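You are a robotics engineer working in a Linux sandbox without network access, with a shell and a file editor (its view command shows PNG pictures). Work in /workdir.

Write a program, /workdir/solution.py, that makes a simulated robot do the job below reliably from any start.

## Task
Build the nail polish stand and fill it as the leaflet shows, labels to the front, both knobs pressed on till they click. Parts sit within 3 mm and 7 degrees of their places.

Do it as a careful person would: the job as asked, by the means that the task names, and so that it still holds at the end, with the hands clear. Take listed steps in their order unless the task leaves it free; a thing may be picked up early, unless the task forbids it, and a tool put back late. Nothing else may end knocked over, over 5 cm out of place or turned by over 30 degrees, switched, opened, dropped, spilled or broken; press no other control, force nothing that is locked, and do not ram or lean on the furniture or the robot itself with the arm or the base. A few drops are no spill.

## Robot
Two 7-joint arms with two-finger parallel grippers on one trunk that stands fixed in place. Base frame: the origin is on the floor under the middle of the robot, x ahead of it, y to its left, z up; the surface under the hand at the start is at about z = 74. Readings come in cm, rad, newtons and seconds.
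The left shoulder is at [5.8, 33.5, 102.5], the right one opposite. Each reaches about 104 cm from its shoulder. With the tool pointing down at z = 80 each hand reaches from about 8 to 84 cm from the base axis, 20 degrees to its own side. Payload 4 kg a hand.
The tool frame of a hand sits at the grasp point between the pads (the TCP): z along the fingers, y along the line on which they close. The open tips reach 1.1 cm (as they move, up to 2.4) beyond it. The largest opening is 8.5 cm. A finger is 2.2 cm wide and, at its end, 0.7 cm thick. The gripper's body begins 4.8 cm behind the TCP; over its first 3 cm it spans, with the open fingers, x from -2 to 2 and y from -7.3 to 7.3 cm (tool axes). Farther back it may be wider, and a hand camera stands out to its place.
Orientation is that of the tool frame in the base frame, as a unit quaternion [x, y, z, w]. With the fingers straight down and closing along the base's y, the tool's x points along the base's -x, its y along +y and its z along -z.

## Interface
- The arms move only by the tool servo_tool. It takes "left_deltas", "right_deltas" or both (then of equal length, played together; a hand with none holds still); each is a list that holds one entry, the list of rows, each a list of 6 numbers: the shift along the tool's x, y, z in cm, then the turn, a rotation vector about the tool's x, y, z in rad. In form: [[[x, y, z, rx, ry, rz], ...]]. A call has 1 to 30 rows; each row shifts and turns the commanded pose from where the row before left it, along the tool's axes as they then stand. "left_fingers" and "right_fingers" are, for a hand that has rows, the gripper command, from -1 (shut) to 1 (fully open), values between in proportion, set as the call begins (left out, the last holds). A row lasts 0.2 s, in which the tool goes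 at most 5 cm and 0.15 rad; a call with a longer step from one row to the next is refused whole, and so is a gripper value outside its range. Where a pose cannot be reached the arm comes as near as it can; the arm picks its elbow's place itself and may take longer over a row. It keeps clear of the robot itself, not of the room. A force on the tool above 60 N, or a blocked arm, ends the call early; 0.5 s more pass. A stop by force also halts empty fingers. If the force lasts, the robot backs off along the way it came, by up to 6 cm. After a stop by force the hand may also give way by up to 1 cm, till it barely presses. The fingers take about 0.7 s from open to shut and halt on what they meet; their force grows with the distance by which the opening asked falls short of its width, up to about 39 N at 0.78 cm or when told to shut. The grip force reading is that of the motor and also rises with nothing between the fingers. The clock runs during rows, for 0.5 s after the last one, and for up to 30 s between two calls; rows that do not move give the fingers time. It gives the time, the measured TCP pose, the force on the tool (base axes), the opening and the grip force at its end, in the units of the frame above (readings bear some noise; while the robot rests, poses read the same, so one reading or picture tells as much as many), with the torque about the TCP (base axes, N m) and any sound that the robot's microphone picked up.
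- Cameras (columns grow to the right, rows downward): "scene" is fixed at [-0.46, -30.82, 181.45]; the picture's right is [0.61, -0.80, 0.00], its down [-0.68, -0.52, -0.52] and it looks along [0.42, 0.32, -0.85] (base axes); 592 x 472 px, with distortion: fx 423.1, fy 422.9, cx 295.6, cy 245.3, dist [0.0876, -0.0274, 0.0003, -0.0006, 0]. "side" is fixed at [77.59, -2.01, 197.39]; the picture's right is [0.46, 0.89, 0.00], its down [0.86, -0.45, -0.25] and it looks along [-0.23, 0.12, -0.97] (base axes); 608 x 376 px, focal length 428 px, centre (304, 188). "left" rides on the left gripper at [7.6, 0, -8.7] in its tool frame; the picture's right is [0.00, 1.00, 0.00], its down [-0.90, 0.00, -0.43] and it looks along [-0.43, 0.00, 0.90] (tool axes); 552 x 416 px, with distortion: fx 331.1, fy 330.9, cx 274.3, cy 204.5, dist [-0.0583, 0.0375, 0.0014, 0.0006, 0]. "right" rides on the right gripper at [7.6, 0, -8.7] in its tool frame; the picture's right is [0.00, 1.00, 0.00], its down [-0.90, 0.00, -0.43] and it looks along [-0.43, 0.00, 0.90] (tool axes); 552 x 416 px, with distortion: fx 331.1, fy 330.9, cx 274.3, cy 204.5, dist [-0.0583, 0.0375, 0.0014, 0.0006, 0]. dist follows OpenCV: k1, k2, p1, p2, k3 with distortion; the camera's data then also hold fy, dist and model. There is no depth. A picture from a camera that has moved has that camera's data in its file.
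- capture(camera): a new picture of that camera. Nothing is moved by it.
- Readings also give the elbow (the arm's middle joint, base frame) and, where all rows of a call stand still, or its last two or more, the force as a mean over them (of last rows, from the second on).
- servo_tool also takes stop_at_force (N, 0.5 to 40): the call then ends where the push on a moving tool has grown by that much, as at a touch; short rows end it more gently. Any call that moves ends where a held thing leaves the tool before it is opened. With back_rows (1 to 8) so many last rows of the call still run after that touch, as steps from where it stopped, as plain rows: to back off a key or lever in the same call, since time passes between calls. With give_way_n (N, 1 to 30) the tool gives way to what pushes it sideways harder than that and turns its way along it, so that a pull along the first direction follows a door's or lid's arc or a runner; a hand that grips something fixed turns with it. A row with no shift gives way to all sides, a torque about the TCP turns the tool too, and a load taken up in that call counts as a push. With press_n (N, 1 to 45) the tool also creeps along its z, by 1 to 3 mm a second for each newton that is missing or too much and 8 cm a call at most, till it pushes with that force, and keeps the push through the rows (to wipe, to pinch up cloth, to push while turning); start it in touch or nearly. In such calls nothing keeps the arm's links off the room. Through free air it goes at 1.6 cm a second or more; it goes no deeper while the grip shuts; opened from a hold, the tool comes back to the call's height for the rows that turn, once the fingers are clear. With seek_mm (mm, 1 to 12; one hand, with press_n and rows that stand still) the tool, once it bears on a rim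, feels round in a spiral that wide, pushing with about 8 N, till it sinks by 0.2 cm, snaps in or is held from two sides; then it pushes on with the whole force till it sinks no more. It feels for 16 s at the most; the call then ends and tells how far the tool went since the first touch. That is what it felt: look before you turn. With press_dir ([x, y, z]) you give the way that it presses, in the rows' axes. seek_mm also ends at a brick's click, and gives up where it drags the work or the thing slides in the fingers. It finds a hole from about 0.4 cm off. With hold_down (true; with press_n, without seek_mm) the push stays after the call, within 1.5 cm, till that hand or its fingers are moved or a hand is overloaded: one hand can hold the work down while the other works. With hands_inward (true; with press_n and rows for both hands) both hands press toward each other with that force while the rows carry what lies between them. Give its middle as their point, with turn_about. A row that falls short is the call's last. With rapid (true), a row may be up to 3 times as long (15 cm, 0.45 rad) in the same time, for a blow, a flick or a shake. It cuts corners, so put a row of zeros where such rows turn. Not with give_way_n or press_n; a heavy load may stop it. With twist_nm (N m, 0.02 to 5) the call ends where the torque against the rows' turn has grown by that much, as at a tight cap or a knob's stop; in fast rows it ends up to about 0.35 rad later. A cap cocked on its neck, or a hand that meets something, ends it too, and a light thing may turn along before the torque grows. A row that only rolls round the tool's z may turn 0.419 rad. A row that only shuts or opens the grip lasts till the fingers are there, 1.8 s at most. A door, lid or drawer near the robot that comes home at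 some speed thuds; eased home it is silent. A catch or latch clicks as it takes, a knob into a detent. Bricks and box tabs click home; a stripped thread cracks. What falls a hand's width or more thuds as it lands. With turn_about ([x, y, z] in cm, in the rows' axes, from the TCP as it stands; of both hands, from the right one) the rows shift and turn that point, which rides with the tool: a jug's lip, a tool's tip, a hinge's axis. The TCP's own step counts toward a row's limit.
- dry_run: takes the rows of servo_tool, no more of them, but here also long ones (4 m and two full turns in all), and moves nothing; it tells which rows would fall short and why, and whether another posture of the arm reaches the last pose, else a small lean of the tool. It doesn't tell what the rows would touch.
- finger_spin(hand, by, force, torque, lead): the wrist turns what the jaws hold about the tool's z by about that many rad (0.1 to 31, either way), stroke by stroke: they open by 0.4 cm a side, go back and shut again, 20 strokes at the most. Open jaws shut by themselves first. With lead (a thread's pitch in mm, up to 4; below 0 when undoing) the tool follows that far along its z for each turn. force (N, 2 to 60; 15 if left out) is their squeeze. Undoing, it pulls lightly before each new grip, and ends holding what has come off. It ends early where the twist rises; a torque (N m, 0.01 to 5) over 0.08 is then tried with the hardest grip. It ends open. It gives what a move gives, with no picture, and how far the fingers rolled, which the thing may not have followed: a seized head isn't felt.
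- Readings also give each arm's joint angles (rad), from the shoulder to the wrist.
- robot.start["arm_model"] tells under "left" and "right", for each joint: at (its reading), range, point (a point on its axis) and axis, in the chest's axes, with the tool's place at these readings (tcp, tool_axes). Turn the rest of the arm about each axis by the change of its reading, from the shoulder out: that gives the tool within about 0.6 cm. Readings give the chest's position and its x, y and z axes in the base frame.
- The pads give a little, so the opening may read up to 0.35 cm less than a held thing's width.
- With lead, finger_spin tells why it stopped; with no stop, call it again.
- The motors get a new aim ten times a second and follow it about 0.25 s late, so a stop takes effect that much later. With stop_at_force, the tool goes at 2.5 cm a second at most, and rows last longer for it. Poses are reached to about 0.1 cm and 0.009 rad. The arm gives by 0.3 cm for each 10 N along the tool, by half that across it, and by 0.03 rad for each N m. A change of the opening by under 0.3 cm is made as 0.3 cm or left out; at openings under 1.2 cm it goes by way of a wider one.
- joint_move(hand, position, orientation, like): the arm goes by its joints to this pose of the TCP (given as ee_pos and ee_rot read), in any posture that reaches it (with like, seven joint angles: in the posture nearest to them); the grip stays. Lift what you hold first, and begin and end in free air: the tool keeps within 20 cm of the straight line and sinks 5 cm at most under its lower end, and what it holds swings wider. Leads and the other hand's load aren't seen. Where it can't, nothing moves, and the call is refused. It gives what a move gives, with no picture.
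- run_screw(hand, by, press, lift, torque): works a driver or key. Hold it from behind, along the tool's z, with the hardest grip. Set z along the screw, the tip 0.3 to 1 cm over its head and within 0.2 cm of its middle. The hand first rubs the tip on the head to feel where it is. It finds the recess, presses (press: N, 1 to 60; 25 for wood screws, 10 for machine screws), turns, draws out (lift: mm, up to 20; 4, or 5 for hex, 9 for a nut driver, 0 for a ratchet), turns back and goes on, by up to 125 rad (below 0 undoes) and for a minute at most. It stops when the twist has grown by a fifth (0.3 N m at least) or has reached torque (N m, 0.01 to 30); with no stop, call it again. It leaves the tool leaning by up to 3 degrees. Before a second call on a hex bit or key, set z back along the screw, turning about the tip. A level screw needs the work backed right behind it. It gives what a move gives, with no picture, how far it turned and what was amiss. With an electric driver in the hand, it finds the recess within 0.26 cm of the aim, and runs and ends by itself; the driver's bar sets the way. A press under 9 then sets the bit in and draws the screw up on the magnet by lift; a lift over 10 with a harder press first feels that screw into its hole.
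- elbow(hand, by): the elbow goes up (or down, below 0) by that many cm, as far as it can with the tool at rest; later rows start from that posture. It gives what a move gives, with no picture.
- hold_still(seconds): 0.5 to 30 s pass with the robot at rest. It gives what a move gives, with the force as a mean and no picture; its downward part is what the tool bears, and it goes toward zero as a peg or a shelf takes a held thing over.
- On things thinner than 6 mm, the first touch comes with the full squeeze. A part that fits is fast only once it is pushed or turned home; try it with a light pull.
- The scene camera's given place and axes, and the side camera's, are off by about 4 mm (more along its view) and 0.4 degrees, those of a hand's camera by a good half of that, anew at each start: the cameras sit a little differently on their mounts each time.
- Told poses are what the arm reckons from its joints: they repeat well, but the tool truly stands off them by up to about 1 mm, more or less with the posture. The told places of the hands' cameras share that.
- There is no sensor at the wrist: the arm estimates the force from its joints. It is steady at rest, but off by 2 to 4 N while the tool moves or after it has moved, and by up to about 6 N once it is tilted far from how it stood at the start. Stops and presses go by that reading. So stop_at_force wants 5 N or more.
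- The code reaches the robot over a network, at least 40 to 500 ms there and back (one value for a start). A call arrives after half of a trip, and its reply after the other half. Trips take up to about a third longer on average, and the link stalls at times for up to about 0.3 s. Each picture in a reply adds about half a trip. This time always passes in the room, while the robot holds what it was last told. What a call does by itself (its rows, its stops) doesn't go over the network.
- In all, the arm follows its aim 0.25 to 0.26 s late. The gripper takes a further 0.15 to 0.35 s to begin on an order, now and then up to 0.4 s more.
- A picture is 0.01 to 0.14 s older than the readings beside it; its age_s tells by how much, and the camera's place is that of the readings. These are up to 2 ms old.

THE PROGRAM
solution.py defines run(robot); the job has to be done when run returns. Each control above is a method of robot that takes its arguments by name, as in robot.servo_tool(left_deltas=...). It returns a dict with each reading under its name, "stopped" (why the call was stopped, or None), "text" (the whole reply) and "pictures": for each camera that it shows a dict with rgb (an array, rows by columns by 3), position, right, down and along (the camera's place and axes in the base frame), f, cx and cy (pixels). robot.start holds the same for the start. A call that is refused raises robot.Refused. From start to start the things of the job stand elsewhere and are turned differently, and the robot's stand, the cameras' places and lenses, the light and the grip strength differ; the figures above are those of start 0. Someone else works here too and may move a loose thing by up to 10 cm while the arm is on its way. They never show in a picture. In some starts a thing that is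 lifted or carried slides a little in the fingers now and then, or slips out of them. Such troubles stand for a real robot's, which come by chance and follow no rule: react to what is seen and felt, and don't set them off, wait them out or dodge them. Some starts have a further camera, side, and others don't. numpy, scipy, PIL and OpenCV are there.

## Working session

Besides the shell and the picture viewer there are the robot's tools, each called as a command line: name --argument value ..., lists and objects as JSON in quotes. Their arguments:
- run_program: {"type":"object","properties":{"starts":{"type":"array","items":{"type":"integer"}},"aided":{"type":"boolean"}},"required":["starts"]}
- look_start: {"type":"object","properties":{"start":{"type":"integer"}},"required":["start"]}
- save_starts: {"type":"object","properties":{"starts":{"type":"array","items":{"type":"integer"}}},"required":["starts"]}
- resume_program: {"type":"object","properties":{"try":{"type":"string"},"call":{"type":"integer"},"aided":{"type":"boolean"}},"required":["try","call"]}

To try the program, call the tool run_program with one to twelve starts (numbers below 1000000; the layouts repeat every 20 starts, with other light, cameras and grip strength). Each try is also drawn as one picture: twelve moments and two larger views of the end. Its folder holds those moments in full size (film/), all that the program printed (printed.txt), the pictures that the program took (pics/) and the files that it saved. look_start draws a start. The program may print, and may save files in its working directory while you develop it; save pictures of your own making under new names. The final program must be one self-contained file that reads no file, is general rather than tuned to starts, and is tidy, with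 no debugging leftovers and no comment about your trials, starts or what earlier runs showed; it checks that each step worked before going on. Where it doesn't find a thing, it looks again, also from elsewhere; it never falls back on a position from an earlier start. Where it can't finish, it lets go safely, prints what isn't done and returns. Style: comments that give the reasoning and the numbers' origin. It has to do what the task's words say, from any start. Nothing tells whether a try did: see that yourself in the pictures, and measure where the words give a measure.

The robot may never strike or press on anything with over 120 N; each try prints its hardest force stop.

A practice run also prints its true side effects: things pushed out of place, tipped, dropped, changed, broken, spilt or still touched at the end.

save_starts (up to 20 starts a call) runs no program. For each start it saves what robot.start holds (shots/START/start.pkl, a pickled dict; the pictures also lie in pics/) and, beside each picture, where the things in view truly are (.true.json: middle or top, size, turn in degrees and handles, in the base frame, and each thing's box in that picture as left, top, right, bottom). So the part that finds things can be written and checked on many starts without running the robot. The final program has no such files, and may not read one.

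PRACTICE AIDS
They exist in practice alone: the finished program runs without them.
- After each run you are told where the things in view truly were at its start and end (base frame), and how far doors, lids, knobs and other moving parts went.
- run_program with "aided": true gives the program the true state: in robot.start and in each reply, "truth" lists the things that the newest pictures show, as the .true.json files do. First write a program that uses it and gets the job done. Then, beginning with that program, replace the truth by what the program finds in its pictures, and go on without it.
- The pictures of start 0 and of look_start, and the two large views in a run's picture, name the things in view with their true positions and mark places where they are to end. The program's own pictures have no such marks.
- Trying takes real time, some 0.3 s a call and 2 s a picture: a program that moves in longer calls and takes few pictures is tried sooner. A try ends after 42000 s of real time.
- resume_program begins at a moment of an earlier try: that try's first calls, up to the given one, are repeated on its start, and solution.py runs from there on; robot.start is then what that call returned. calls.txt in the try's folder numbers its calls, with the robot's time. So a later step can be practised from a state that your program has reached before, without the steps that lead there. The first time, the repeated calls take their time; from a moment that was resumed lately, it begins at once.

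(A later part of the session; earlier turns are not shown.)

View /workdir/tmp/a.png

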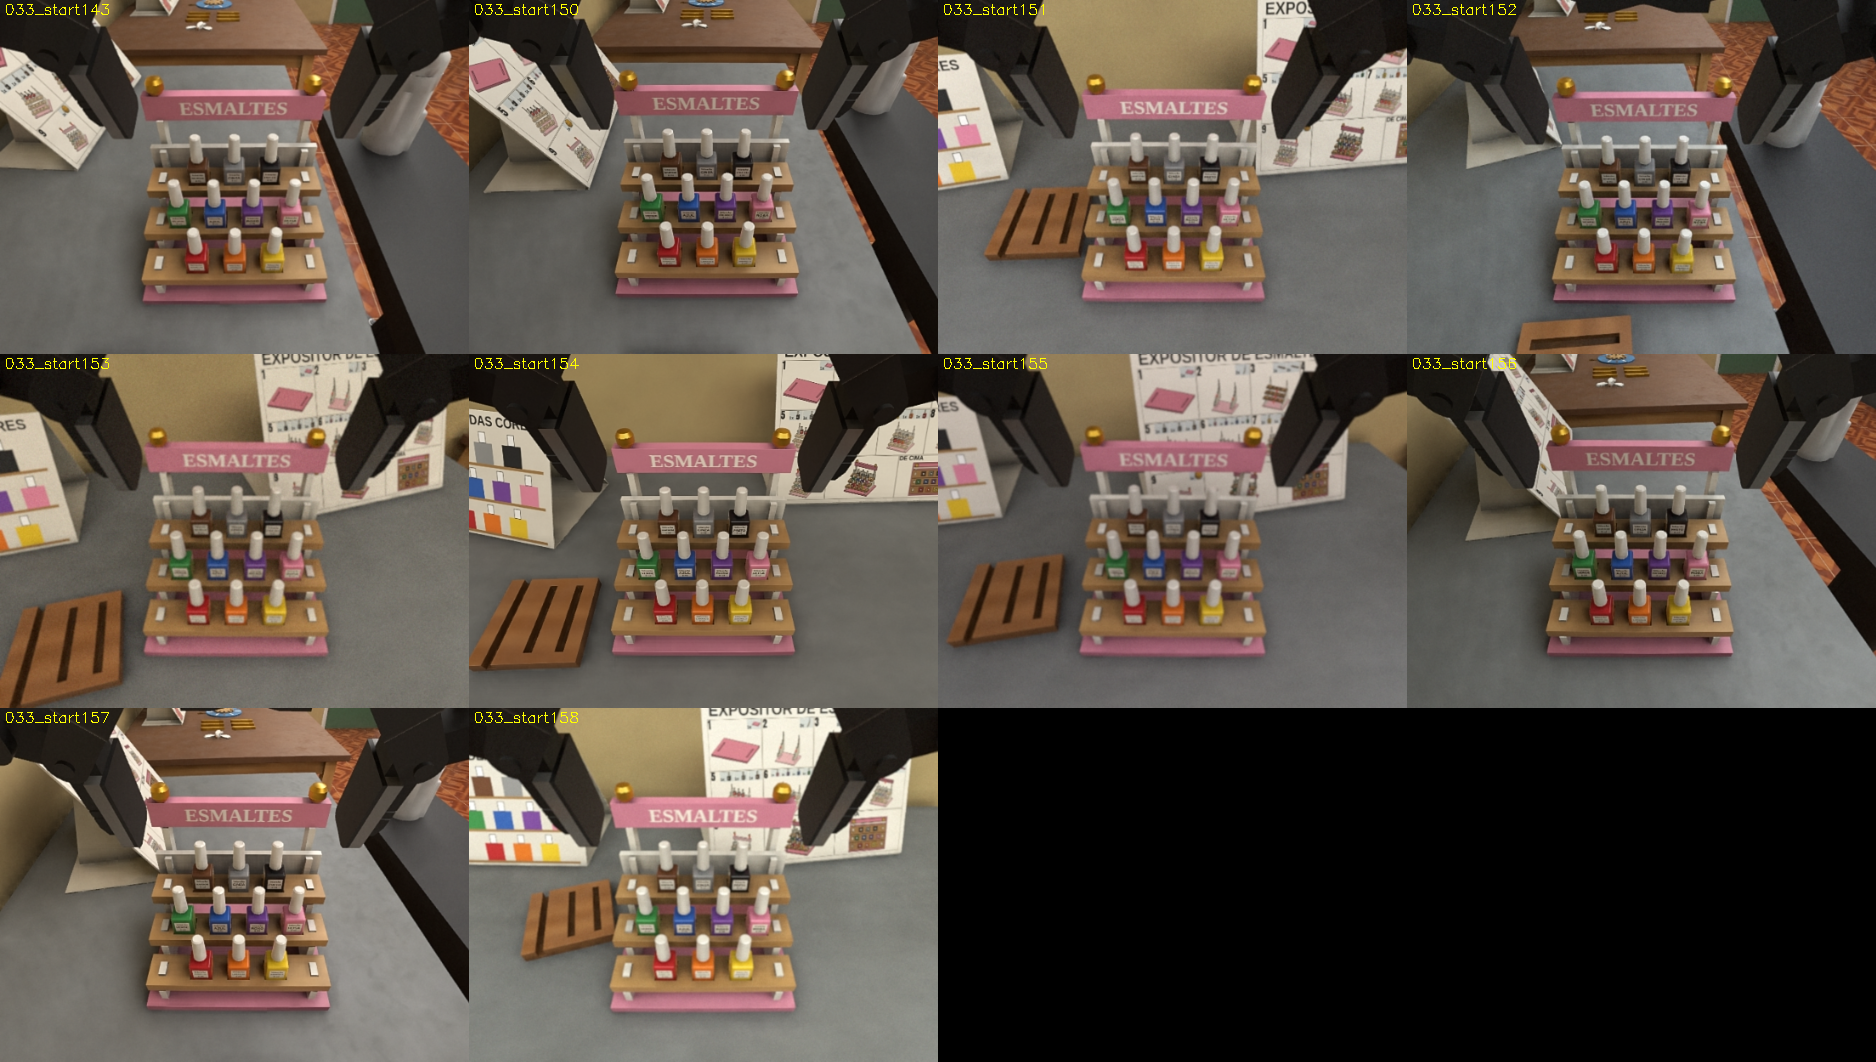

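```bash
cd /workdir && cat src/10_geom.py
```

```text
"""Builds the nail polish stand and fills it as the leaflet shows.

Lengths are in cm, angles in rad, poses are 4 x 4 matrices in the base frame.
"""
import collections
import contextlib
import functools
import itertools

import cv2
import numpy as np
from scipy import fft, linalg, ndimage
from scipy.optimize import linear_sum_assignment
from scipy.spatial import Delaunay
from scipy.spatial.transform import Rotation

DEG = np.pi / 180
X, Y, Z = np.eye(3)
TABLE = 74.0


# ---------------------------------------------------------------- poses

def shift(*by):
    pose = np.eye(4)
    pose[:3, 3] = np.ravel(by)
    return pose


def turn(vector):
    pose = np.eye(4)
    pose[:3, :3] = cv2.Rodrigues(np.asarray(vector, float))[0]
    return pose


def inv(pose):
    out = np.eye(4)
    out[:3, :3] = pose[:3, :3].T
    out[:3, 3] = -pose[:3, 3] @ pose[:3, :3]
    return out


def apply(pose, points):
    return np.asarray(points, float) @ pose[:3, :3].T + pose[:3, 3]


def pose_of(place, axes):
    return shift(place) @ linalg.block_diag(axes, 1)


def step_pose(step):
    """The pose for a shift and a rotation vector, as in a servo row."""
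    return shift(step[:3]) @ turn(step[3:])


def step_between(a, b):
    """The shift and rotation vector, in a's axes, that lead from a to b."""
    d = inv(a) @ b
    return np.r_[d[:3, 3], Rotation.from_matrix(d[:3, :3]).as_rotvec()]


def lever(arm):
    """Turns a small shift and turn of one point into that of a point that lies arm farther."""
    return np.block([[np.eye(3), np.cross(np.eye(3), arm).T], [np.zeros((3, 3)), np.eye(3)]])


def wrap(angle, period=2 * np.pi):
    return (angle + period / 2) % period - period / 2


def yaw_of(pose):
    return np.arctan2(pose[1, 0], pose[0, 0])


def norm(vectors):
    return np.linalg.norm(vectors, axis=-1)


def unit(vectors):
    return vectors / (norm(vectors)[..., None] + 1e-12)


def grid(*axes):
    return np.stack(np.meshgrid(*axes, indexing="ij"), -1).reshape(-1, len(axes))


def span(half, step):
    """Values from about -half to half, zero among them."""
    n = int(round(half / step))
    return np.arange(-n, n + 1) * step


# ---------------------------------------------------------------- shapes

def box(x, y, z):
    """A box as [low corner, high corner]; a single number is a half width."""
    return np.array([(-a, a) if np.isscalar(a) else sorted(a) for a in (x, y, z)], float).T


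def around(middle, width):
    return middle - width / 2, middle + width / 2


def lathe(profile, x=0.0, y=0.0):
    """The corner points of a convex body turned from (radius, height) pairs."""
    a = np.arange(32) * np.pi / 16
    return np.vstack([np.c_[x + r * np.cos(a), y + r * np.sin(a), np.full(32, z)]
                      for r, z in profile])


def ring(radius, z, slope, x=0.0):
    """A level circle as pieces (middle, run, normal); slope is that of the surface that bears it."""
    out = lathe([(1, 0)])[::2]
    return np.c_[radius * out + (x, 0, z), radius * np.cross(Z, out) * np.pi / 8,
                 out * np.sin(slope * DEG) + Z * np.cos(slope * DEG)]


def skin(boxes, gap=0.8):
    """Points on the boxes' faces, at most gap apart."""
    points = []
    for low, high in boxes:
        p = grid(*[np.linspace(a, b, int(np.ceil((b - a) / gap)) + 1) for a, b in zip(low, high)])
        points.append(p[((p == low) | (p == high)).any(1)])
    return np.vstack(points)


def within(points, boxes, margin):
    """Which points lie in one of the boxes, these being widened by the margin."""
    return ((points > boxes[:, 0, None] - margin) & (points < boxes[:, 1, None] + margin)).all(-1).any(0)


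class Shape:
    """A rigid part: blocks less cuts, with convex round bodies and marks on its surface."""

    EDGE_GAP = 0.25

    def __init__(self, name, blocks=(), cuts=(), rounds=(), marks=()):
        self.name, self.rounds, self.marks = name, rounds, np.reshape(marks, (-1, 9))
        self.boxes, edges = [], [np.empty((0, 6))]
        if blocks:
            planes = [np.unique(np.array([*blocks, *cuts])[:, :, k].round(4)) for k in range(3)]
            middles = grid(*[(p[1:] + p[:-1]) / 2 for p in planes])
            solid = np.zeros(len(middles), bool)
            for group, filled in (blocks, True), (cuts, False):
                for low, high in group:
                    solid[((middles > low) & (middles < high)).all(1)] = filled
            solid = solid.reshape([len(p) - 1 for p in planes])
            edges += self._edges(solid, planes)
            self.boxes = self._merge(solid, planes)
        self.edges = np.vstack(edges)
        self.flat_boxes = np.reshape(self.boxes, (-1, 2, 3))
        self.boxes = np.array(self.boxes + [[r.min(0), r.max(0)] for r in rounds])
        self.skin = skin(self.boxes)
        self.low, self.high = self.skin.min(0), self.skin.max(0)
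        self.middle = (self.low + self.high) / 2
        self.radius = norm(self.high - self.middle)
        self.levers = np.sqrt(self.radius ** 2 - (self.high - self.middle) ** 2)    # from each axis to the corners

    def turned(self, vector):
        return shift(self.middle) @ turn(vector) @ shift(-self.middle)

    def _edges(self, solid, planes):
        """Short pieces (middle, run) of the outer edges: where one of four cells is solid."""
        pieces = []
        for k in range(3):
            i, j = [a for a in range(3) if a != k]
            s = np.pad(solid.transpose(i, j, k), 1).astype(int)
            outer = (s[1:, 1:] + s[:-1, 1:] + s[1:, :-1] + s[:-1, :-1] == 1).astype(int)
            change = np.diff(outer, axis=2)
            for (a, b, first), (_, _, last) in zip(np.argwhere(change > 0), np.argwhere(change < 0)):
                # Corners are rounded off by blur, so the last millimetre is left out.
                low, high = planes[k][first] + 0.1, planes[k][last] - 0.1
                n = max(1, int(round((high - low) / self.EDGE_GAP)))
                piece = np.zeros((n, 6))
                piece[:, i], piece[:, j], piece[:, 3 + k] = planes[i][a], planes[j][b], (high - low) / n
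                piece[:, k] = low + (np.arange(n) + 0.5) * (high - low) / n
                pieces.append(piece)
        return pieces

    @staticmethod
    def _merge(solid, planes):
        """A few large boxes that cover the solid cells."""
        boxes, left = [], solid.copy()
        while left.any():
            low = np.argwhere(left)[0]
            high = low + 1
            for k in range(3):
                while high[k] < solid.shape[k]:
                    wider = high + np.eye(3, dtype=int)[k]
                    if not solid[tuple(map(slice, low, wider))].all():
                        break
                    high = wider
            left[tuple(map(slice, low, high))] = False
            boxes.append([[planes[k][end[k]] for k in range(3)] for end in (low, high)])
        return boxes


# The kit, measured in close pictures of the hand cameras. In every part's frame x runs
# across the stand, y toward its back and z up from the part's underside. Boards are 0.9
# thick, and every slot and hole is 0.06 wider than what goes into it.
BOARD = 0.9
PLAY = 0.06
SIDE_X = 9.5                    # the sides' middle planes
HALF_LENGTH = 11.3              # of tiers, rail and header
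PITCH = 4.6                     # of the wells and of the steps
STEP_Y = (-6.2, -1.6, 3.0)      # the steps' middles, front to back
STEP_Z = (3.3, 6.3, 9.3)
PEG_HEIGHT = 1.7                # each step has a peg for its tier
TONGUE = 1.1                    # under a side, for the base's slot
RAIL_Y, NOTCH_FLOOR, NOTCH_LIP = 6.35, 11.15, 13.3
DOWEL_Y, POST_TOP, DOWEL_TOP = 7.865, 17.15, 21.45
WELL, WELL_FLOOR = 2.76, 0.5
ENDS = (-SIDE_X, SIDE_X)


def well_places(count):
    return (np.arange(count) - (count - 1) / 2) * PITCH


def tier_shape(name, wells):
    return Shape(name, [box(HALF_LENGTH, 2.2, (0, 1.4))],
                 [box(around(x, BOARD + PLAY), 0.9 + PLAY / 2, (0, 1.4)) for x in ENDS]
                 + [box(around(x, WELL), WELL / 2, (WELL_FLOOR, 1.4)) for x in well_places(wells)])


def side_shape():
    t = BOARD / 2
    blocks = [box(t, 5.0, (0, TONGUE)), box(t, (5.3, 8.9), (TONGUE, NOTCH_LIP)),
              box(t, (RAIL_Y, 8.9), (TONGUE, POST_TOP))]
    for y, z in zip(STEP_Y, STEP_Z):
        blocks += [box(t, around(y, PITCH), (TONGUE, z)), box(t, around(y, 1.8), (z, z + PEG_HEIGHT))]
    notch = box(t, around(RAIL_Y, BOARD + PLAY), (NOTCH_FLOOR, POST_TOP))
    dowel = lathe([(0.35, POST_TOP), (0.35, DOWEL_TOP - 0.1), (0.29, DOWEL_TOP)], 0, DOWEL_Y)
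    return Shape("side", blocks, [notch], [dowel])


def bottle_shape():
    corner = lathe([(0.3 * np.cos(a), 0.3 * np.sin(a)) for a in span(90, 30) * DEG])[::2]
    body = np.vstack([corner + c for c in grid((-0.99, 0.99), (-0.99, 0.99), (0.3, 3.3))])
    cap = lathe([(0.76, 4.12), (0.66, 7.44), (0.5, 7.6)])
    label = ([(x, -1.3, z, 0.2, 0, 0, *-Y) for x, z in grid(span(0.8, 0.2), (1.26, 2.92))]
             + [(x, -1.3, z, 0, 0, 0.2, *-Y) for x, z in grid((-0.92, 0.92), 2.09 + span(0.6, 0.2))])
    return Shape("bottle", rounds=[body, cap], marks=label)


BASE = Shape("base", [box(11.8, 9.5, (0, 1.2))],
             [box(around(x, BOARD + PLAY), 5.0 + PLAY / 2, (0, 1.2)) for x in ENDS])
SIDE = side_shape()
TIER3 = tier_shape("three-well tier", 3)
TIER4 = tier_shape("four-well tier", 4)
PLANK = tier_shape("tier", 0)       # what both kinds have in common
RAIL = Shape("back rail", [box(HALF_LENGTH, BOARD / 2, (0, 5.0))],
             [box(around(x, BOARD + PLAY), BOARD / 2, (0, 2.5)) for x in ENDS])
HEADER = Shape("header", [box(HALF_LENGTH, 0.8, (0, 3.4))],
               marks=[ring(0.38, z, slope, x) for x in ENDS for z, slope in ((0, 180), (3.4, 0))])
KNOB = Shape("knob", rounds=[lathe([(0.66, 0), (1.085, 0.52), (1.085, 1.43), (0.8, 1.94), (0.0, 2.14)])],
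             marks=[ring(0.8, 1.94, 30), ring(1.085, 1.43, 80), ring(0.66, 0, 180), ring(0.38, 0, 180)])
BOTTLE = bottle_shape()
RACK = Shape("rack", [box(7.4, 6.5, (0, 1.75))])


def tip_reach(opening):
    """How far the tips lie beyond the TCP: they swing on 5.7 cm links, 1.1 when open."""
    return np.sqrt(5.7 ** 2 - (opening / 2 - 0.55) ** 2) - 3.28


def finger_boxes(opening):
    """Tip, pad, knuckle and the slanting links of both fingers, in the tool frame."""
    y, tip = opening / 2, tip_reach(opening)
    elbow = 6.4 + 0.22 * y
    one = [box(1.1, (y, y + 0.7), (tip - 0.7, tip)),
           box(1.1, (y, y + 1.3), (tip - 3.7, tip - 0.7)),
           box(1.9, (y, y + 1.6), (tip - 4.1, tip - 3.5))]
    for i in range(4):
        one.append(box(2.0, (y * (1 - i / 4), y + 3.0 + (elbow - y - 3.0) * (i + 1) / 4),
                       (tip - 5.1 - i, tip - 4.1 - i)))
    return np.concatenate([one, np.sort(np.array(one) * (1, -1, 1), axis=1)])


# The rest of the hand, as the other hand's camera shows it: body, flange and wrist, the
# hand camera with its stalk, a box opposite to it, and the wrist's own camera housing.
PALM = np.array([box(2.0, 7.3, (-10.0, -4.8)), box(3.8, 3.8, (-24.0, -10.0)),
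                 box((6.3, 10.2), 1.6, (-11.4, -8.0)), box((3.8, 7.5), 0.6, (-12.6, -10.0)),
                 box((-5.8, -2.8), 2.0, (-11.9, -7.9)), box((3.8, 8.4), 4.7, (-17.2, -13.5))])


class Thing:
    """A part in the room. Its pose is relative to its parent: the base, a hand or nothing."""

    def __init__(self, shape, pose, colour=None):
        self.shape, self.pose, self.colour = shape, pose, colour
        self.parent = None
        self.marked = shape is not BOTTLE       # whether its marks are known to be where its shape has them
        self.labels = np.zeros(4)               # of a bottle: the evidence for a label on each face

    def __str__(self):
        return f"{self.colour} {self.shape.name}" if self.colour else self.shape.name

    def world(self, view=None):
        """The pose in the base frame; of a held thing, as of the view's picture."""
        return self.pose if self.parent is None else self.parent.world(view) @ self.pose

    def points(self):
        return apply(self.world(), self.shape.skin)

    def middle(self):
        return apply(self.world(), self.shape.middle)
```

```bash
cd /workdir && cat src/20_vision.py src/25_search.py
```

```text
# ---------------------------------------------------------------- pictures

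# A hand camera's right, down and along as columns, in the tool's axes.
CAMERA_AXES = turn(-np.arcsin(0.4303) * Y) @ turn(90 * DEG * Z)


class Correction:
    """A small unknown pose: how a camera sits on its mount, or a tool off its told pose."""

    def __init__(self):
        self.pose = np.eye(4)


class Camera(Correction):
    """A hand camera: its seat on the mount, and the colour in which it shows the grey table."""

    grey = None

    def balance(self, colours):
        """Takes the grey from colours on the table. The cast stays, the exposure follows the scene."""
        hues = unit(colours)
        if self.grey is None:
            self.grey = colours[np.argmax((norm(hues[:, None] - hues[::8]) < 0.015).sum(1))]
        bare = colours[norm(hues - unit(self.grey)) < 0.03]
        if len(bare) > 150:
            self.grey = np.percentile(bare, 55, axis=0)
        return (100 / self.grey).astype(np.float32)


def sample(image, pixels):
    """The image's values at pixels of any shape, interpolated."""
    flat = np.zeros((-(-pixels[..., 0].size // 512) * 512 + 512, 2), np.float32)
    flat[:pixels[..., 0].size] = pixels.reshape(-1, 2)
    values = cv2.remap(image, flat.reshape(-1, 512, 2), None, cv2.INTER_LINEAR,
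                       borderMode=cv2.BORDER_REPLICATE)
    values = values.reshape(len(flat), -1)[:pixels[..., 0].size]
    return values.reshape(pixels.shape[:-1] + image.shape[2:])


def rays_hit(points, eye, boxes, grow):
    """Which of the lines from the points to the eye pass through a box."""
    slope = 1 / (eye - points + 1e-9)
    near, far = 0.0, 1.0
    for k in range(3):
        a = (boxes[:, 0, k, None] - grow - points[:, k]) * slope[:, k]
        b = (boxes[:, 1, k, None] + grow - points[:, k]) * slope[:, k]
        near, far = np.maximum(near, np.minimum(a, b)), np.minimum(far, np.maximum(a, b))
    return (near < far).any(0)


# Red, green and blue in percent of the table's grey: of the parts' tops and of the bottles' bodies.
COLOURS = {"white": (190, 185, 177), "rose": (184, 120, 138), "wood": (152, 119, 78),
           "red": (110, 30, 32), "orange": (155, 75, 24), "yellow": (143, 116, 33), "green": (48, 95, 57),
           "blue": (45, 66, 111), "purple": (73, 48, 97), "pink": (141, 84, 98), "brown": (72, 47, 35),
           "grey": (91, 91, 91), "black": (34, 34, 34)}

# The colour by which a shape is sought; a bottle is sought by its cap.
PAINT = {BASE: "rose", HEADER: "rose", SIDE: "white", RAIL: "white", BOTTLE: "white",
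         TIER3: "wood", TIER4: "wood", PLANK: "wood", RACK: "wood", KNOB: "gold"}


def polish_gap(rgb, colour):
    """How far colours lie from that of a polish; a face may be twice as bright in light as in shade."""
    ratios = np.log((rgb + 5) / np.add(COLOURS[colour], 5))
    return norm(ratios - 0.72 * ratios.mean(-1, keepdims=True))


def has_colour(rgb, colour, ceiling):
    if colour == "gold":    # it gleams, so only its hue counts: 0.42 to 0.55, against 0.27 for wood
        return (rgb[..., 1] - rgb[..., 2] > 0.38 * rgb[..., 0]) & (rgb[..., 0] > np.maximum(rgb[..., 1], 50) - 5)
    if colour == "black":   # the stand's shade leaves the table half its brightness
        return rgb.max(-1) < 50
    if colour not in PAINT.values():
        return polish_gap(rgb, colour) < 0.35
    shades = np.minimum(np.outer((0.76, 0.87, 0.98, 1.09, 1.2), COLOURS[colour]), ceiling)
    return norm(np.minimum(rgb, ceiling)[..., None, :] - shades.astype(np.float32)).min(-1) < 18


class View:
    """One picture, with its camera and the hands' poses at that moment."""

    def __init__(self, picture, name, mount, tools, openings):
        self.name, self.mount, self.sway = name, mount, Correction()
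        self.tools, self.openings = dict(tools), openings
        self.rgb = cv2.GaussianBlur(np.asarray(picture["rgb"], np.float32), (0, 0), 0.6)
        self.size = np.array(self.rgb.shape[1::-1])
        self.focal = np.array([picture["f"], picture.get("fy", picture["f"])])
        # The told centre counts from the picture's corner, not from the first pixel's middle.
        self.centre = np.array([picture["cx"], picture["cy"]]) - 0.5
        self.dist = np.array(picture.get("dist", np.zeros(5)), float)
        axes = np.array([picture[k] for k in ("right", "down", "along")], float).T
        self.told = shift(picture["position"]) @ turn(Rotation.from_matrix(axes).as_rotvec())
        # The camera's axes are told with one digit more than the tool's.
        self.tools[name] = self.told @ CAMERA_AXES.T
        self.tools[name][:3, 3] = tools[name][:3, 3]
        self.hand = np.concatenate([finger_boxes(openings[name]), [box(3.8, 3.8, (-8.5, -6.5))]])
        gains = mount.balance(self.colours(grid(np.arange(28, 68), np.arange(-55, 55), [TABLE])))
        self.rgb *= gains
        self.ceiling = np.minimum(252 * gains, 165)     # where each channel clips, or is bright enough for white
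        self.masks = {}

    def camera(self):
        return self.told @ self.sway.pose @ self.mount.pose

    def project(self, points):
        q = apply(inv(self.camera()), points)
        depth = np.maximum(q[..., 2], 0.01)
        x, y = np.clip(q[..., 0] / depth, -1.6, 1.6), np.clip(q[..., 1] / depth, -1.6, 1.6)
        k1, k2, p1, p2, k3 = self.dist
        r = x * x + y * y
        radial = 1 + r * (k1 + r * (k2 + r * k3))
        return np.stack([x * radial + 2 * p1 * x * y + p2 * (r + 2 * x * x),
                         y * radial + 2 * p2 * x * y + p1 * (r + 2 * y * y)], -1) * self.focal + self.centre

    def on_level(self, pixels, z):
        """Where the pixels' rays meet the level z."""
        plain = (np.reshape(pixels, (-1, 1, 2)) - self.centre) / self.focal
        plain = cv2.undistortPoints(plain, np.eye(3), self.dist)[:, 0]
        camera = self.camera()
        rays = np.c_[plain, np.ones(len(plain))] @ camera[:3, :3].T
        return camera[:3, 3] + rays * (z - camera[2, 3]) / np.minimum(rays[:, 2:], -1e-3)

    def inside(self, pixels, border=4):
        return ((pixels >= border) & (pixels < self.size - 1 - border)).all(-1)

    def hidden(self, points, things=()):
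        """Which points lie behind the fingers or behind one of the things."""
        eye = self.camera()[:3, 3]
        screens = [(t.world(self), t.shape.boxes, 0.08) for t in things]
        screens.append((self.tools[self.name], self.hand, 0.2))
        out = np.zeros(len(points), bool)
        for pose, boxes, grow in screens:
            local, local_eye = apply(inv(pose), points), apply(inv(pose), eye)
            whole = np.array([[boxes[:, 0].min(0), boxes[:, 1].max(0)]])
            near = ~out & rays_hit(local, local_eye, whole, grow)
            if near.any():
                out[near] = rays_hit(local[near], local_eye, boxes, grow)
        return out

    def colours(self, points, things=()):
        """The colours of those points that are in sight."""
        pixels = self.project(points)
        return sample(self.rgb, pixels[self.inside(pixels) & ~self.hidden(points, things)])

    def detail(self):
        """The picture's fine pattern of light and dark, without its grain and its shading."""
        light = np.log(self.rgb.min(-1) + 20)
        return cv2.GaussianBlur(light, (0, 0), 1.0) - cv2.GaussianBlur(light, (0, 0), 2.5)

    def mask(self, colour, known):
        """Two layers: where the picture has the colour, and where neither the hand nor a like thing is."""
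        if colour not in self.masks:
            self.masks[colour] = has_colour(self.rgb, colour, self.ceiling)
        things = [t for t in known if PAINT[t.shape] == colour or t.shape is BOTTLE]
        layers = np.dstack([self.masks[colour], np.ones(self.rgb.shape[:2])]).astype(np.float32)
        for pose, boxes in [(self.tools[self.name], self.hand)] + [(t.world(self), t.shape.boxes) for t in things]:
            for corners in boxes:
                pixels = self.project(apply(pose, grid(*corners.T + (-0.1, 0.1))))
                cv2.fillConvexPoly(layers, cv2.convexHull(pixels.round().astype(np.int32)), (0, 0))
        return layers

    def outline(self, thing, scene=()):
        """The thing's visible edges as short pieces in its own frame: middles, runs, and which are marks."""
        shape, pose = thing.shape, thing.world(self)
        eye = apply(inv(pose), self.camera()[:3, 3])
        pieces = shape.edges
        # Round bodies go from far to near, each covering the outlines behind it.
        for body in sorted(shape.rounds, key=lambda b: -norm(b.mean(0) - eye)):
            pixels = self.project(apply(pose, body)).astype(np.float32)
            hull = cv2.convexHull(pixels, returnPoints=False)[:, 0]
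            if len(hull) < 3:
                continue
            sides = unit(np.roll(pixels[hull], -1, 0) - pixels[hull])
            offset = self.project(apply(pose, pieces[:, :3]))[:, None] - pixels[hull]
            outside = (offset[..., 0] * sides[:, 1] - offset[..., 1] * sides[:, 0]).max(1) > 2
            loop = body[np.r_[hull, hull[0]]]
            along = np.r_[0, np.cumsum(norm(np.diff(loop, axis=0)))]
            marks = np.linspace(0, along[-1], int(along[-1] / 0.2) + 2)
            loop = np.stack([np.interp(marks, along, loop[:, k]) for k in range(3)], 1)
            pieces = np.vstack([pieces[outside], np.c_[(loop[1:] + loop[:-1]) / 2, np.diff(loop, axis=0)]])
        marks = shape.marks[thing.marked & ((unit(eye - shape.marks[:, :3]) * shape.marks[:, 6:]).sum(1) > 0.15)]
        pieces = np.c_[np.vstack([pieces, marks[:, :6]]), np.repeat((0, 1), (len(pieces), len(marks)))]
        pieces = pieces[self.inside(self.project(apply(pose, pieces[:, :3])))]
        if len(shape.flat_boxes):
            start = pieces[:, :3] + 0.03 * unit(eye - pieces[:, :3])
            pieces = pieces[~rays_hit(start, eye, shape.flat_boxes, 1e-5)]
        pieces = pieces[~self.hidden(apply(pose, pieces[:, :3]), [t for t in scene if t is not thing])]
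        return pieces[:, :3], pieces[:, 3:6], pieces[:, 6] > 0


# ---------------------------------------------------------------- fitting shapes to edges

FAINTEST_EDGE = 2.3     # percent of the table's grey a pixel; the cameras' grain stays below this
FOUND = 0.6             # share of an outline on edges; a wrong place gets up to a half by chance


class Match:
    """For each visible piece of a thing's outline, the picture's edges next to it."""

    def __init__(self, view, thing, scene, reach):
        self.view, self.thing = view, thing
        self.points, runs, is_mark = view.outline(thing, scene)
        pose = thing.world(view)
        self.pixels = view.project(apply(pose, self.points))
        run = view.project(apply(pose, self.points + 0.1 * runs)) - self.pixels
        along = unit(run)
        self.normal = along[:, ::-1] * (1, -1)
        # Pieces count by their length in the picture, up to the 5 px over which errors go together.
        self.weight = np.minimum(10 * norm(run) / 5, 1.0)
        # An edge with a parallel one within the blur, or in the shade on the table, reads off.
        apart = self.pixels[None].astype(np.float32) - self.pixels[:, None].astype(np.float32)
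        i, j = np.nonzero((np.abs(apart) < 5).all(-1))
        off_line = norm(np.cross(self.points[j] - self.points[i], unit(runs[i]))) > 0.25
        twin = (off_line & ~is_mark[j] & (np.abs((apart[i, j] * self.normal[i]).sum(1)) < 3.0)
                & (np.abs((along[i] * along[j]).sum(1)) > 0.9))
        self.weight[np.unique(i[twin])] *= 0.3
        depth = norm(apply(pose, self.points) - view.camera()[:3, 3])
        self.weight[np.unique(i[twin & (is_mark[i] | (depth[i] > depth[j] + 0.2))])] = 0
        self.weight[apply(pose, self.points)[:, 2] < TABLE + 0.3] *= 0.1

        offsets = span(reach + 1.5, 0.5)
        line = self.pixels[:, None] + offsets[:, None] * self.normal[:, None]
        colours = sample(view.rgb, np.array([line + k * along[:, None] for k in (-1.2, 0, 1.2)])).mean(0)
        slope = norm(colours[:, 2:] - colours[:, :-2]) / np.sqrt(3)
        before, here, after = slope[:, :-2], slope[:, 1:-1], slope[:, 2:]
        peak = (here >= before) & (here > after) & (here > FAINTEST_EDGE)
        bend = np.minimum(before - 2 * here + after, -1e-6)
        self.edges = offsets[2:-2] + 0.25 * (before - after) / bend * peak
        self.strength = here * peak

    def misses(self, tolerance):
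        """Each piece's distance from its likeliest edge (px), and the trust in that edge."""
        pixels = self.view.project(apply(self.thing.world(self.view), self.points))
        miss = self.edges - ((pixels - self.pixels) * self.normal).sum(1)[:, None]
        near = 1 / (1 + (miss / tolerance) ** 2)
        best = np.arange(len(miss)), np.argmax(np.sqrt(self.strength) * near, axis=1)
        strength = self.strength[best]
        return miss[best], near[best] ** 2 * strength / (strength + 6)

    def found(self):
        """How much of the outline lies on edges."""
        miss, trust = self.misses(1.0)
        return self.weight[(np.abs(miss) < 1.0) & (trust > 0)].sum()


def spread_about(frame, spread):
    """A spread of shifts and turns along a frame's axes, for the thing in which that frame lies."""
    return lever(-frame[:3, 3]) @ np.kron(np.eye(2), frame[:3, :3]) * spread


def fit(views, things, freedom, scene=(), reaches=(6, 3, 2), unseen=0.0):
    """Moves the poses named in freedom till the things' outlines lie on the pictures' edges.

    freedom gives, for things and Corrections, the spread of their present pose as three
    shifts and three turns. Returns the share of the outlines that was found; for things that
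    are hardly in sight it tends to unseen.
    """
    column = {node: 6 * i for i, node in enumerate(freedom)}
    first = [node.pose for node in freedom]
    spreads = [np.diag(s) if np.ndim(s) == 1 else s for s in freedom.values()]
    prior = linalg.block_diag(*[np.linalg.inv(s @ s.T + 1e-10 * np.eye(6)) for s in spreads])
    for reach in reaches:
        matches = [Match(v, t, scene, reach) for v in views for t in things]
        matches = [m for m in matches if len(m.points)]
        for tolerance in np.array([0.7, 0.5, 0.35, 0.3]) * reach if freedom else ():
            system = prior.copy()
            pull = -prior @ np.concatenate([step_between(a, n.pose) for a, n in zip(first, freedom)])
            for m in matches:
                view, thing = m.view, m.thing
                miss, trust = m.misses(tolerance)
                points = apply(thing.world(view), m.points)
                moved = view.project(points + 0.01 * np.r_[np.zeros((1, 3)), np.eye(3)][:, None])
                gain = ((moved[1:] - moved[0]) * m.normal).sum(-1).T / 0.01
                chain = [(thing, thing.world(view), 1), (view.mount, view.camera(), -1),
                         (view.sway, view.camera(), -1)]
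                if thing.parent in column:
                    chain.append((thing.parent, thing.parent.world(view), 1))
                slopes = np.zeros((len(points), len(prior)))
                for node, pose, sign in chain:
                    if node in column:
                        swing = np.cross(points - pose[:3, 3], gain)
                        slopes[:, column[node]:column[node] + 6] = sign * np.c_[gain @ pose[:3, :3],
                                                                                swing @ pose[:3, :3]]
                weight = m.weight * trust / max(0.3, tolerance / 2) ** 2
                system += slopes.T @ (slopes * weight[:, None])
                pull += slopes.T @ (miss * weight)
            step = np.linalg.solve(system, pull)
            for node, at in column.items():
                node.pose = node.pose @ step_pose(step[at:at + 6])
    little = things[0].shape.radius / 2
    return (sum(m.found() for m in matches) + unseen * little) / (sum(m.weight.sum() for m in matches) + little)


def best_fit(views, thing, guesses, spread, scene, riders=(), rate=float):
    """Fits a thing, with what rides on it, from each guess and keeps the best; returns its rated share."""
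    trials = []
    for guess in guesses:
        thing.pose = guess
        trials.append((rate(fit(views, [thing, *riders], {thing: spread}, scene, (9, 5, 3, 2))), thing.pose))
    share, thing.pose = max(trials, key=lambda t: t[0])
    return share


# ---------------------------------------------------------------- searching the table

MAP_CORNER, MAP_CELL, MAP_CELLS = np.array([14.0, -76.8]), 0.3, (256, 512)


def level_maps(views, colour, levels, known):
    """For each cell of each level, the share of the pictures that show the colour there."""
    cells = grid(*[c + MAP_CELL * np.arange(n) for c, n in zip(MAP_CORNER, MAP_CELLS)], [0])
    votes = np.zeros((len(levels), len(cells), 2), np.float32)
    for view in views:
        mask = view.mask(colour, known)
        for i, z in enumerate(levels):
            pixels = view.project(cells + z * Z)
            votes[i] += sample(mask, pixels) * view.inside(pixels)[:, None]
    return (votes[..., 0] / (votes[..., 1] + 0.3)).reshape(-1, *MAP_CELLS)


def resting(shape, level=TABLE, tipped=(0, 0, 0)):
    """The shape's pose with its middle over the origin, turned by tipped and lying on the level."""
    pose = turn(tipped) @ shift(-shape.middle)
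    return shift(0, 0, level - apply(pose, shape.skin)[:, 2].min()) @ pose


def stencil(shape, pose):
    """Points on the shape's top near its rim, with weights above 0, and round it, below 0."""
    axis = span(15, MAP_CELL)
    cells = grid(axis, axis)
    tops = np.zeros(len(cells))
    for corners in shape.boxes[1:] if shape is BOTTLE else shape.boxes:
        low, high = np.sort(apply(pose, corners), axis=0)
        inside = ((cells >= low[:2]) & (cells <= high[:2])).all(1)
        # A round body is widest below its top.
        tops[inside] = np.maximum(tops[inside], high[2] - (0.8 if shape in (BOTTLE, KNOB) else 0))
    tops = tops.reshape(len(axis), -1).round(1)
    away, nearest = ndimage.distance_transform_edt(tops == 0, MAP_CELL, return_indices=True)
    on = (tops > 0) & (ndimage.distance_transform_edt(tops > 0, MAP_CELL) < 1.0)
    off = (away > 0.35) & (away < 1.0)
    weights = (on / on.sum() - off / off.sum()).ravel()
    return np.c_[cells, tops[tuple(nearest)].ravel()][weights != 0], weights[weights != 0]


def candidates(views, shape, pose, known, area):
    """The likeliest places and headings of a shape that rests as in pose, each with its score."""
    points, weights = stencil(shape, pose)
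    levels = np.unique(points[:, 2])
    spectra = fft.rfft2(level_maps(views, PAINT[shape], levels, known))
    best, best_yaw = np.zeros(MAP_CELLS), np.zeros(MAP_CELLS)
    for yaw in np.arange(0, 360, 3 if shape.radius > 5 else 10) * DEG:
        cells = np.round(apply(turn(yaw * Z), points)[:, :2] / MAP_CELL).astype(int)
        spectrum = 0
        for z, level in zip(levels, spectra):
            kernel, here = np.zeros(MAP_CELLS, np.float32), points[:, 2] == z
            np.add.at(kernel, tuple(-cells[here].T), weights[here])
            spectrum = spectrum + level * fft.rfft2(kernel)
        score = fft.irfft2(spectrum)
        best_yaw[score > best] = yaw
        best = np.maximum(best, score)
    peaks = np.argwhere((best == ndimage.maximum_filter(best, 11)) & (best > 0.25) & area)
    return [(best[i, j], shift(*MAP_CORNER + MAP_CELL * np.array([i, j]), 0) @ turn(best_yaw[i, j] * Z) @ pose)
            for i, j in sorted(peaks, key=lambda p: -best[tuple(p)])]


def on_a_level(thing, along=0.5, about=0.1):
    """The spread of the pose of a thing that can only slide and turn on what it lies on."""
    up = np.abs(thing.world()[2, :3])
    return np.r_[along * (1 - up) + 0.03, about * up + 0.003]


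def settle(views, thing, known):
    """Fits a thing that lies loose; returns the share of its outline that was found."""
    # A standing bottle's round cap says nothing about how its body is turned.
    spins = (0, 30, -30) if thing.shape is BOTTLE and thing.pose[2, 2] > 0.9 else (0,)
    return best_fit(views, thing, [thing.pose @ turn(a * DEG * Z) for a in spins], on_a_level(thing, about=0.3), known)


def overlap(a, b):
    """Whether two things would take up the same room. A knob's box has corners 0.8 cm off the knob."""
    for one, other in (a, b), (b, a):
        points = apply(inv(other.world()) @ one.world(), np.vstack([one.shape.skin, one.shape.boxes.mean(1)]))
        if within(points, other.shape.boxes, -0.8 if KNOB in (a.shape, b.shape) else -0.3).any():
            return True
    return False


def nearest_views(views, thing):
    showing = [v for v in views if v.inside(v.project(thing.middle()))]
    return sorted(showing, key=lambda v: norm(v.told[:3, 3] - thing.middle()))[:6]


def sightings(views, ways, known, area, count):
    """The best finds, count at the most, among ways to rest, each given as (shape, pose)."""
    rated = []
    for shape, pose in ways:
        for score, guess in candidates(views, shape, pose, known, area)[:2 * count + 6]:
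            thing = Thing(shape, guess)
            near = nearest_views(views, thing)
            share = settle(near, thing, known)
            if share > FOUND and len(near) > 1:
                rated.append((share + score / 2, thing))
    found = []
    for _, thing in sorted(rated, key=lambda r: -r[0]):
        if len(found) < count and not any(overlap(thing, t) for t in [*known, *found]):
            found.append(thing)
    return found


def polish_colour(views, bottle, known):
    """The colour of a bottle's body, from points inside it that its cap doesn't cover."""
    points, colours = grid(span(0.7, 0.35), span(0.7, 0.35), (0.6, 1.0, 2.0, 2.6, 3.2)), []
    for view in views:
        eye = apply(inv(bottle.world(view)), view.camera()[:3, 3])
        free = points[~rays_hit(points, eye, BOTTLE.boxes[1:], 0.1)]
        colours.append(view.colours(apply(bottle.world(view), free), [t for t in known if t is not bottle]))
    # The darkest third is free of label and gloss, and a quarter darker than the polish as a whole.
    colours = np.vstack([*colours, COLOURS["white"]])
    return 1.3 * np.median(colours[np.argsort(colours.min(1))[:len(colours) // 3 + 1]], axis=0)


def cards_relief(views, known):
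    """The heights of the leaflet and the colour card: white tents that lean back by 30 degrees."""
    white = level_maps(views, "white", [TABLE + 0.5], known)[0] > 0.5
    white[:int((50 - MAP_CORNER[0]) / MAP_CELL)] = False    # they stand on the table's far half
    patches = ndimage.label(ndimage.binary_dilation(white, iterations=4))[0] * white     # bridges the print
    cards = np.zeros(MAP_CELLS)
    for patch in np.flatnonzero(np.bincount(patches[white]) * MAP_CELL ** 2 > 25):
        cv2.fillConvexPoly(cards, cv2.convexHull(np.argwhere(patches.T == patch).astype(np.int32)), 1)
    behind = np.cumsum(np.maximum.accumulate(cards, axis=0), axis=0) * MAP_CELL
    return TABLE + np.minimum(behind * np.tan(60 * DEG), 27)
```

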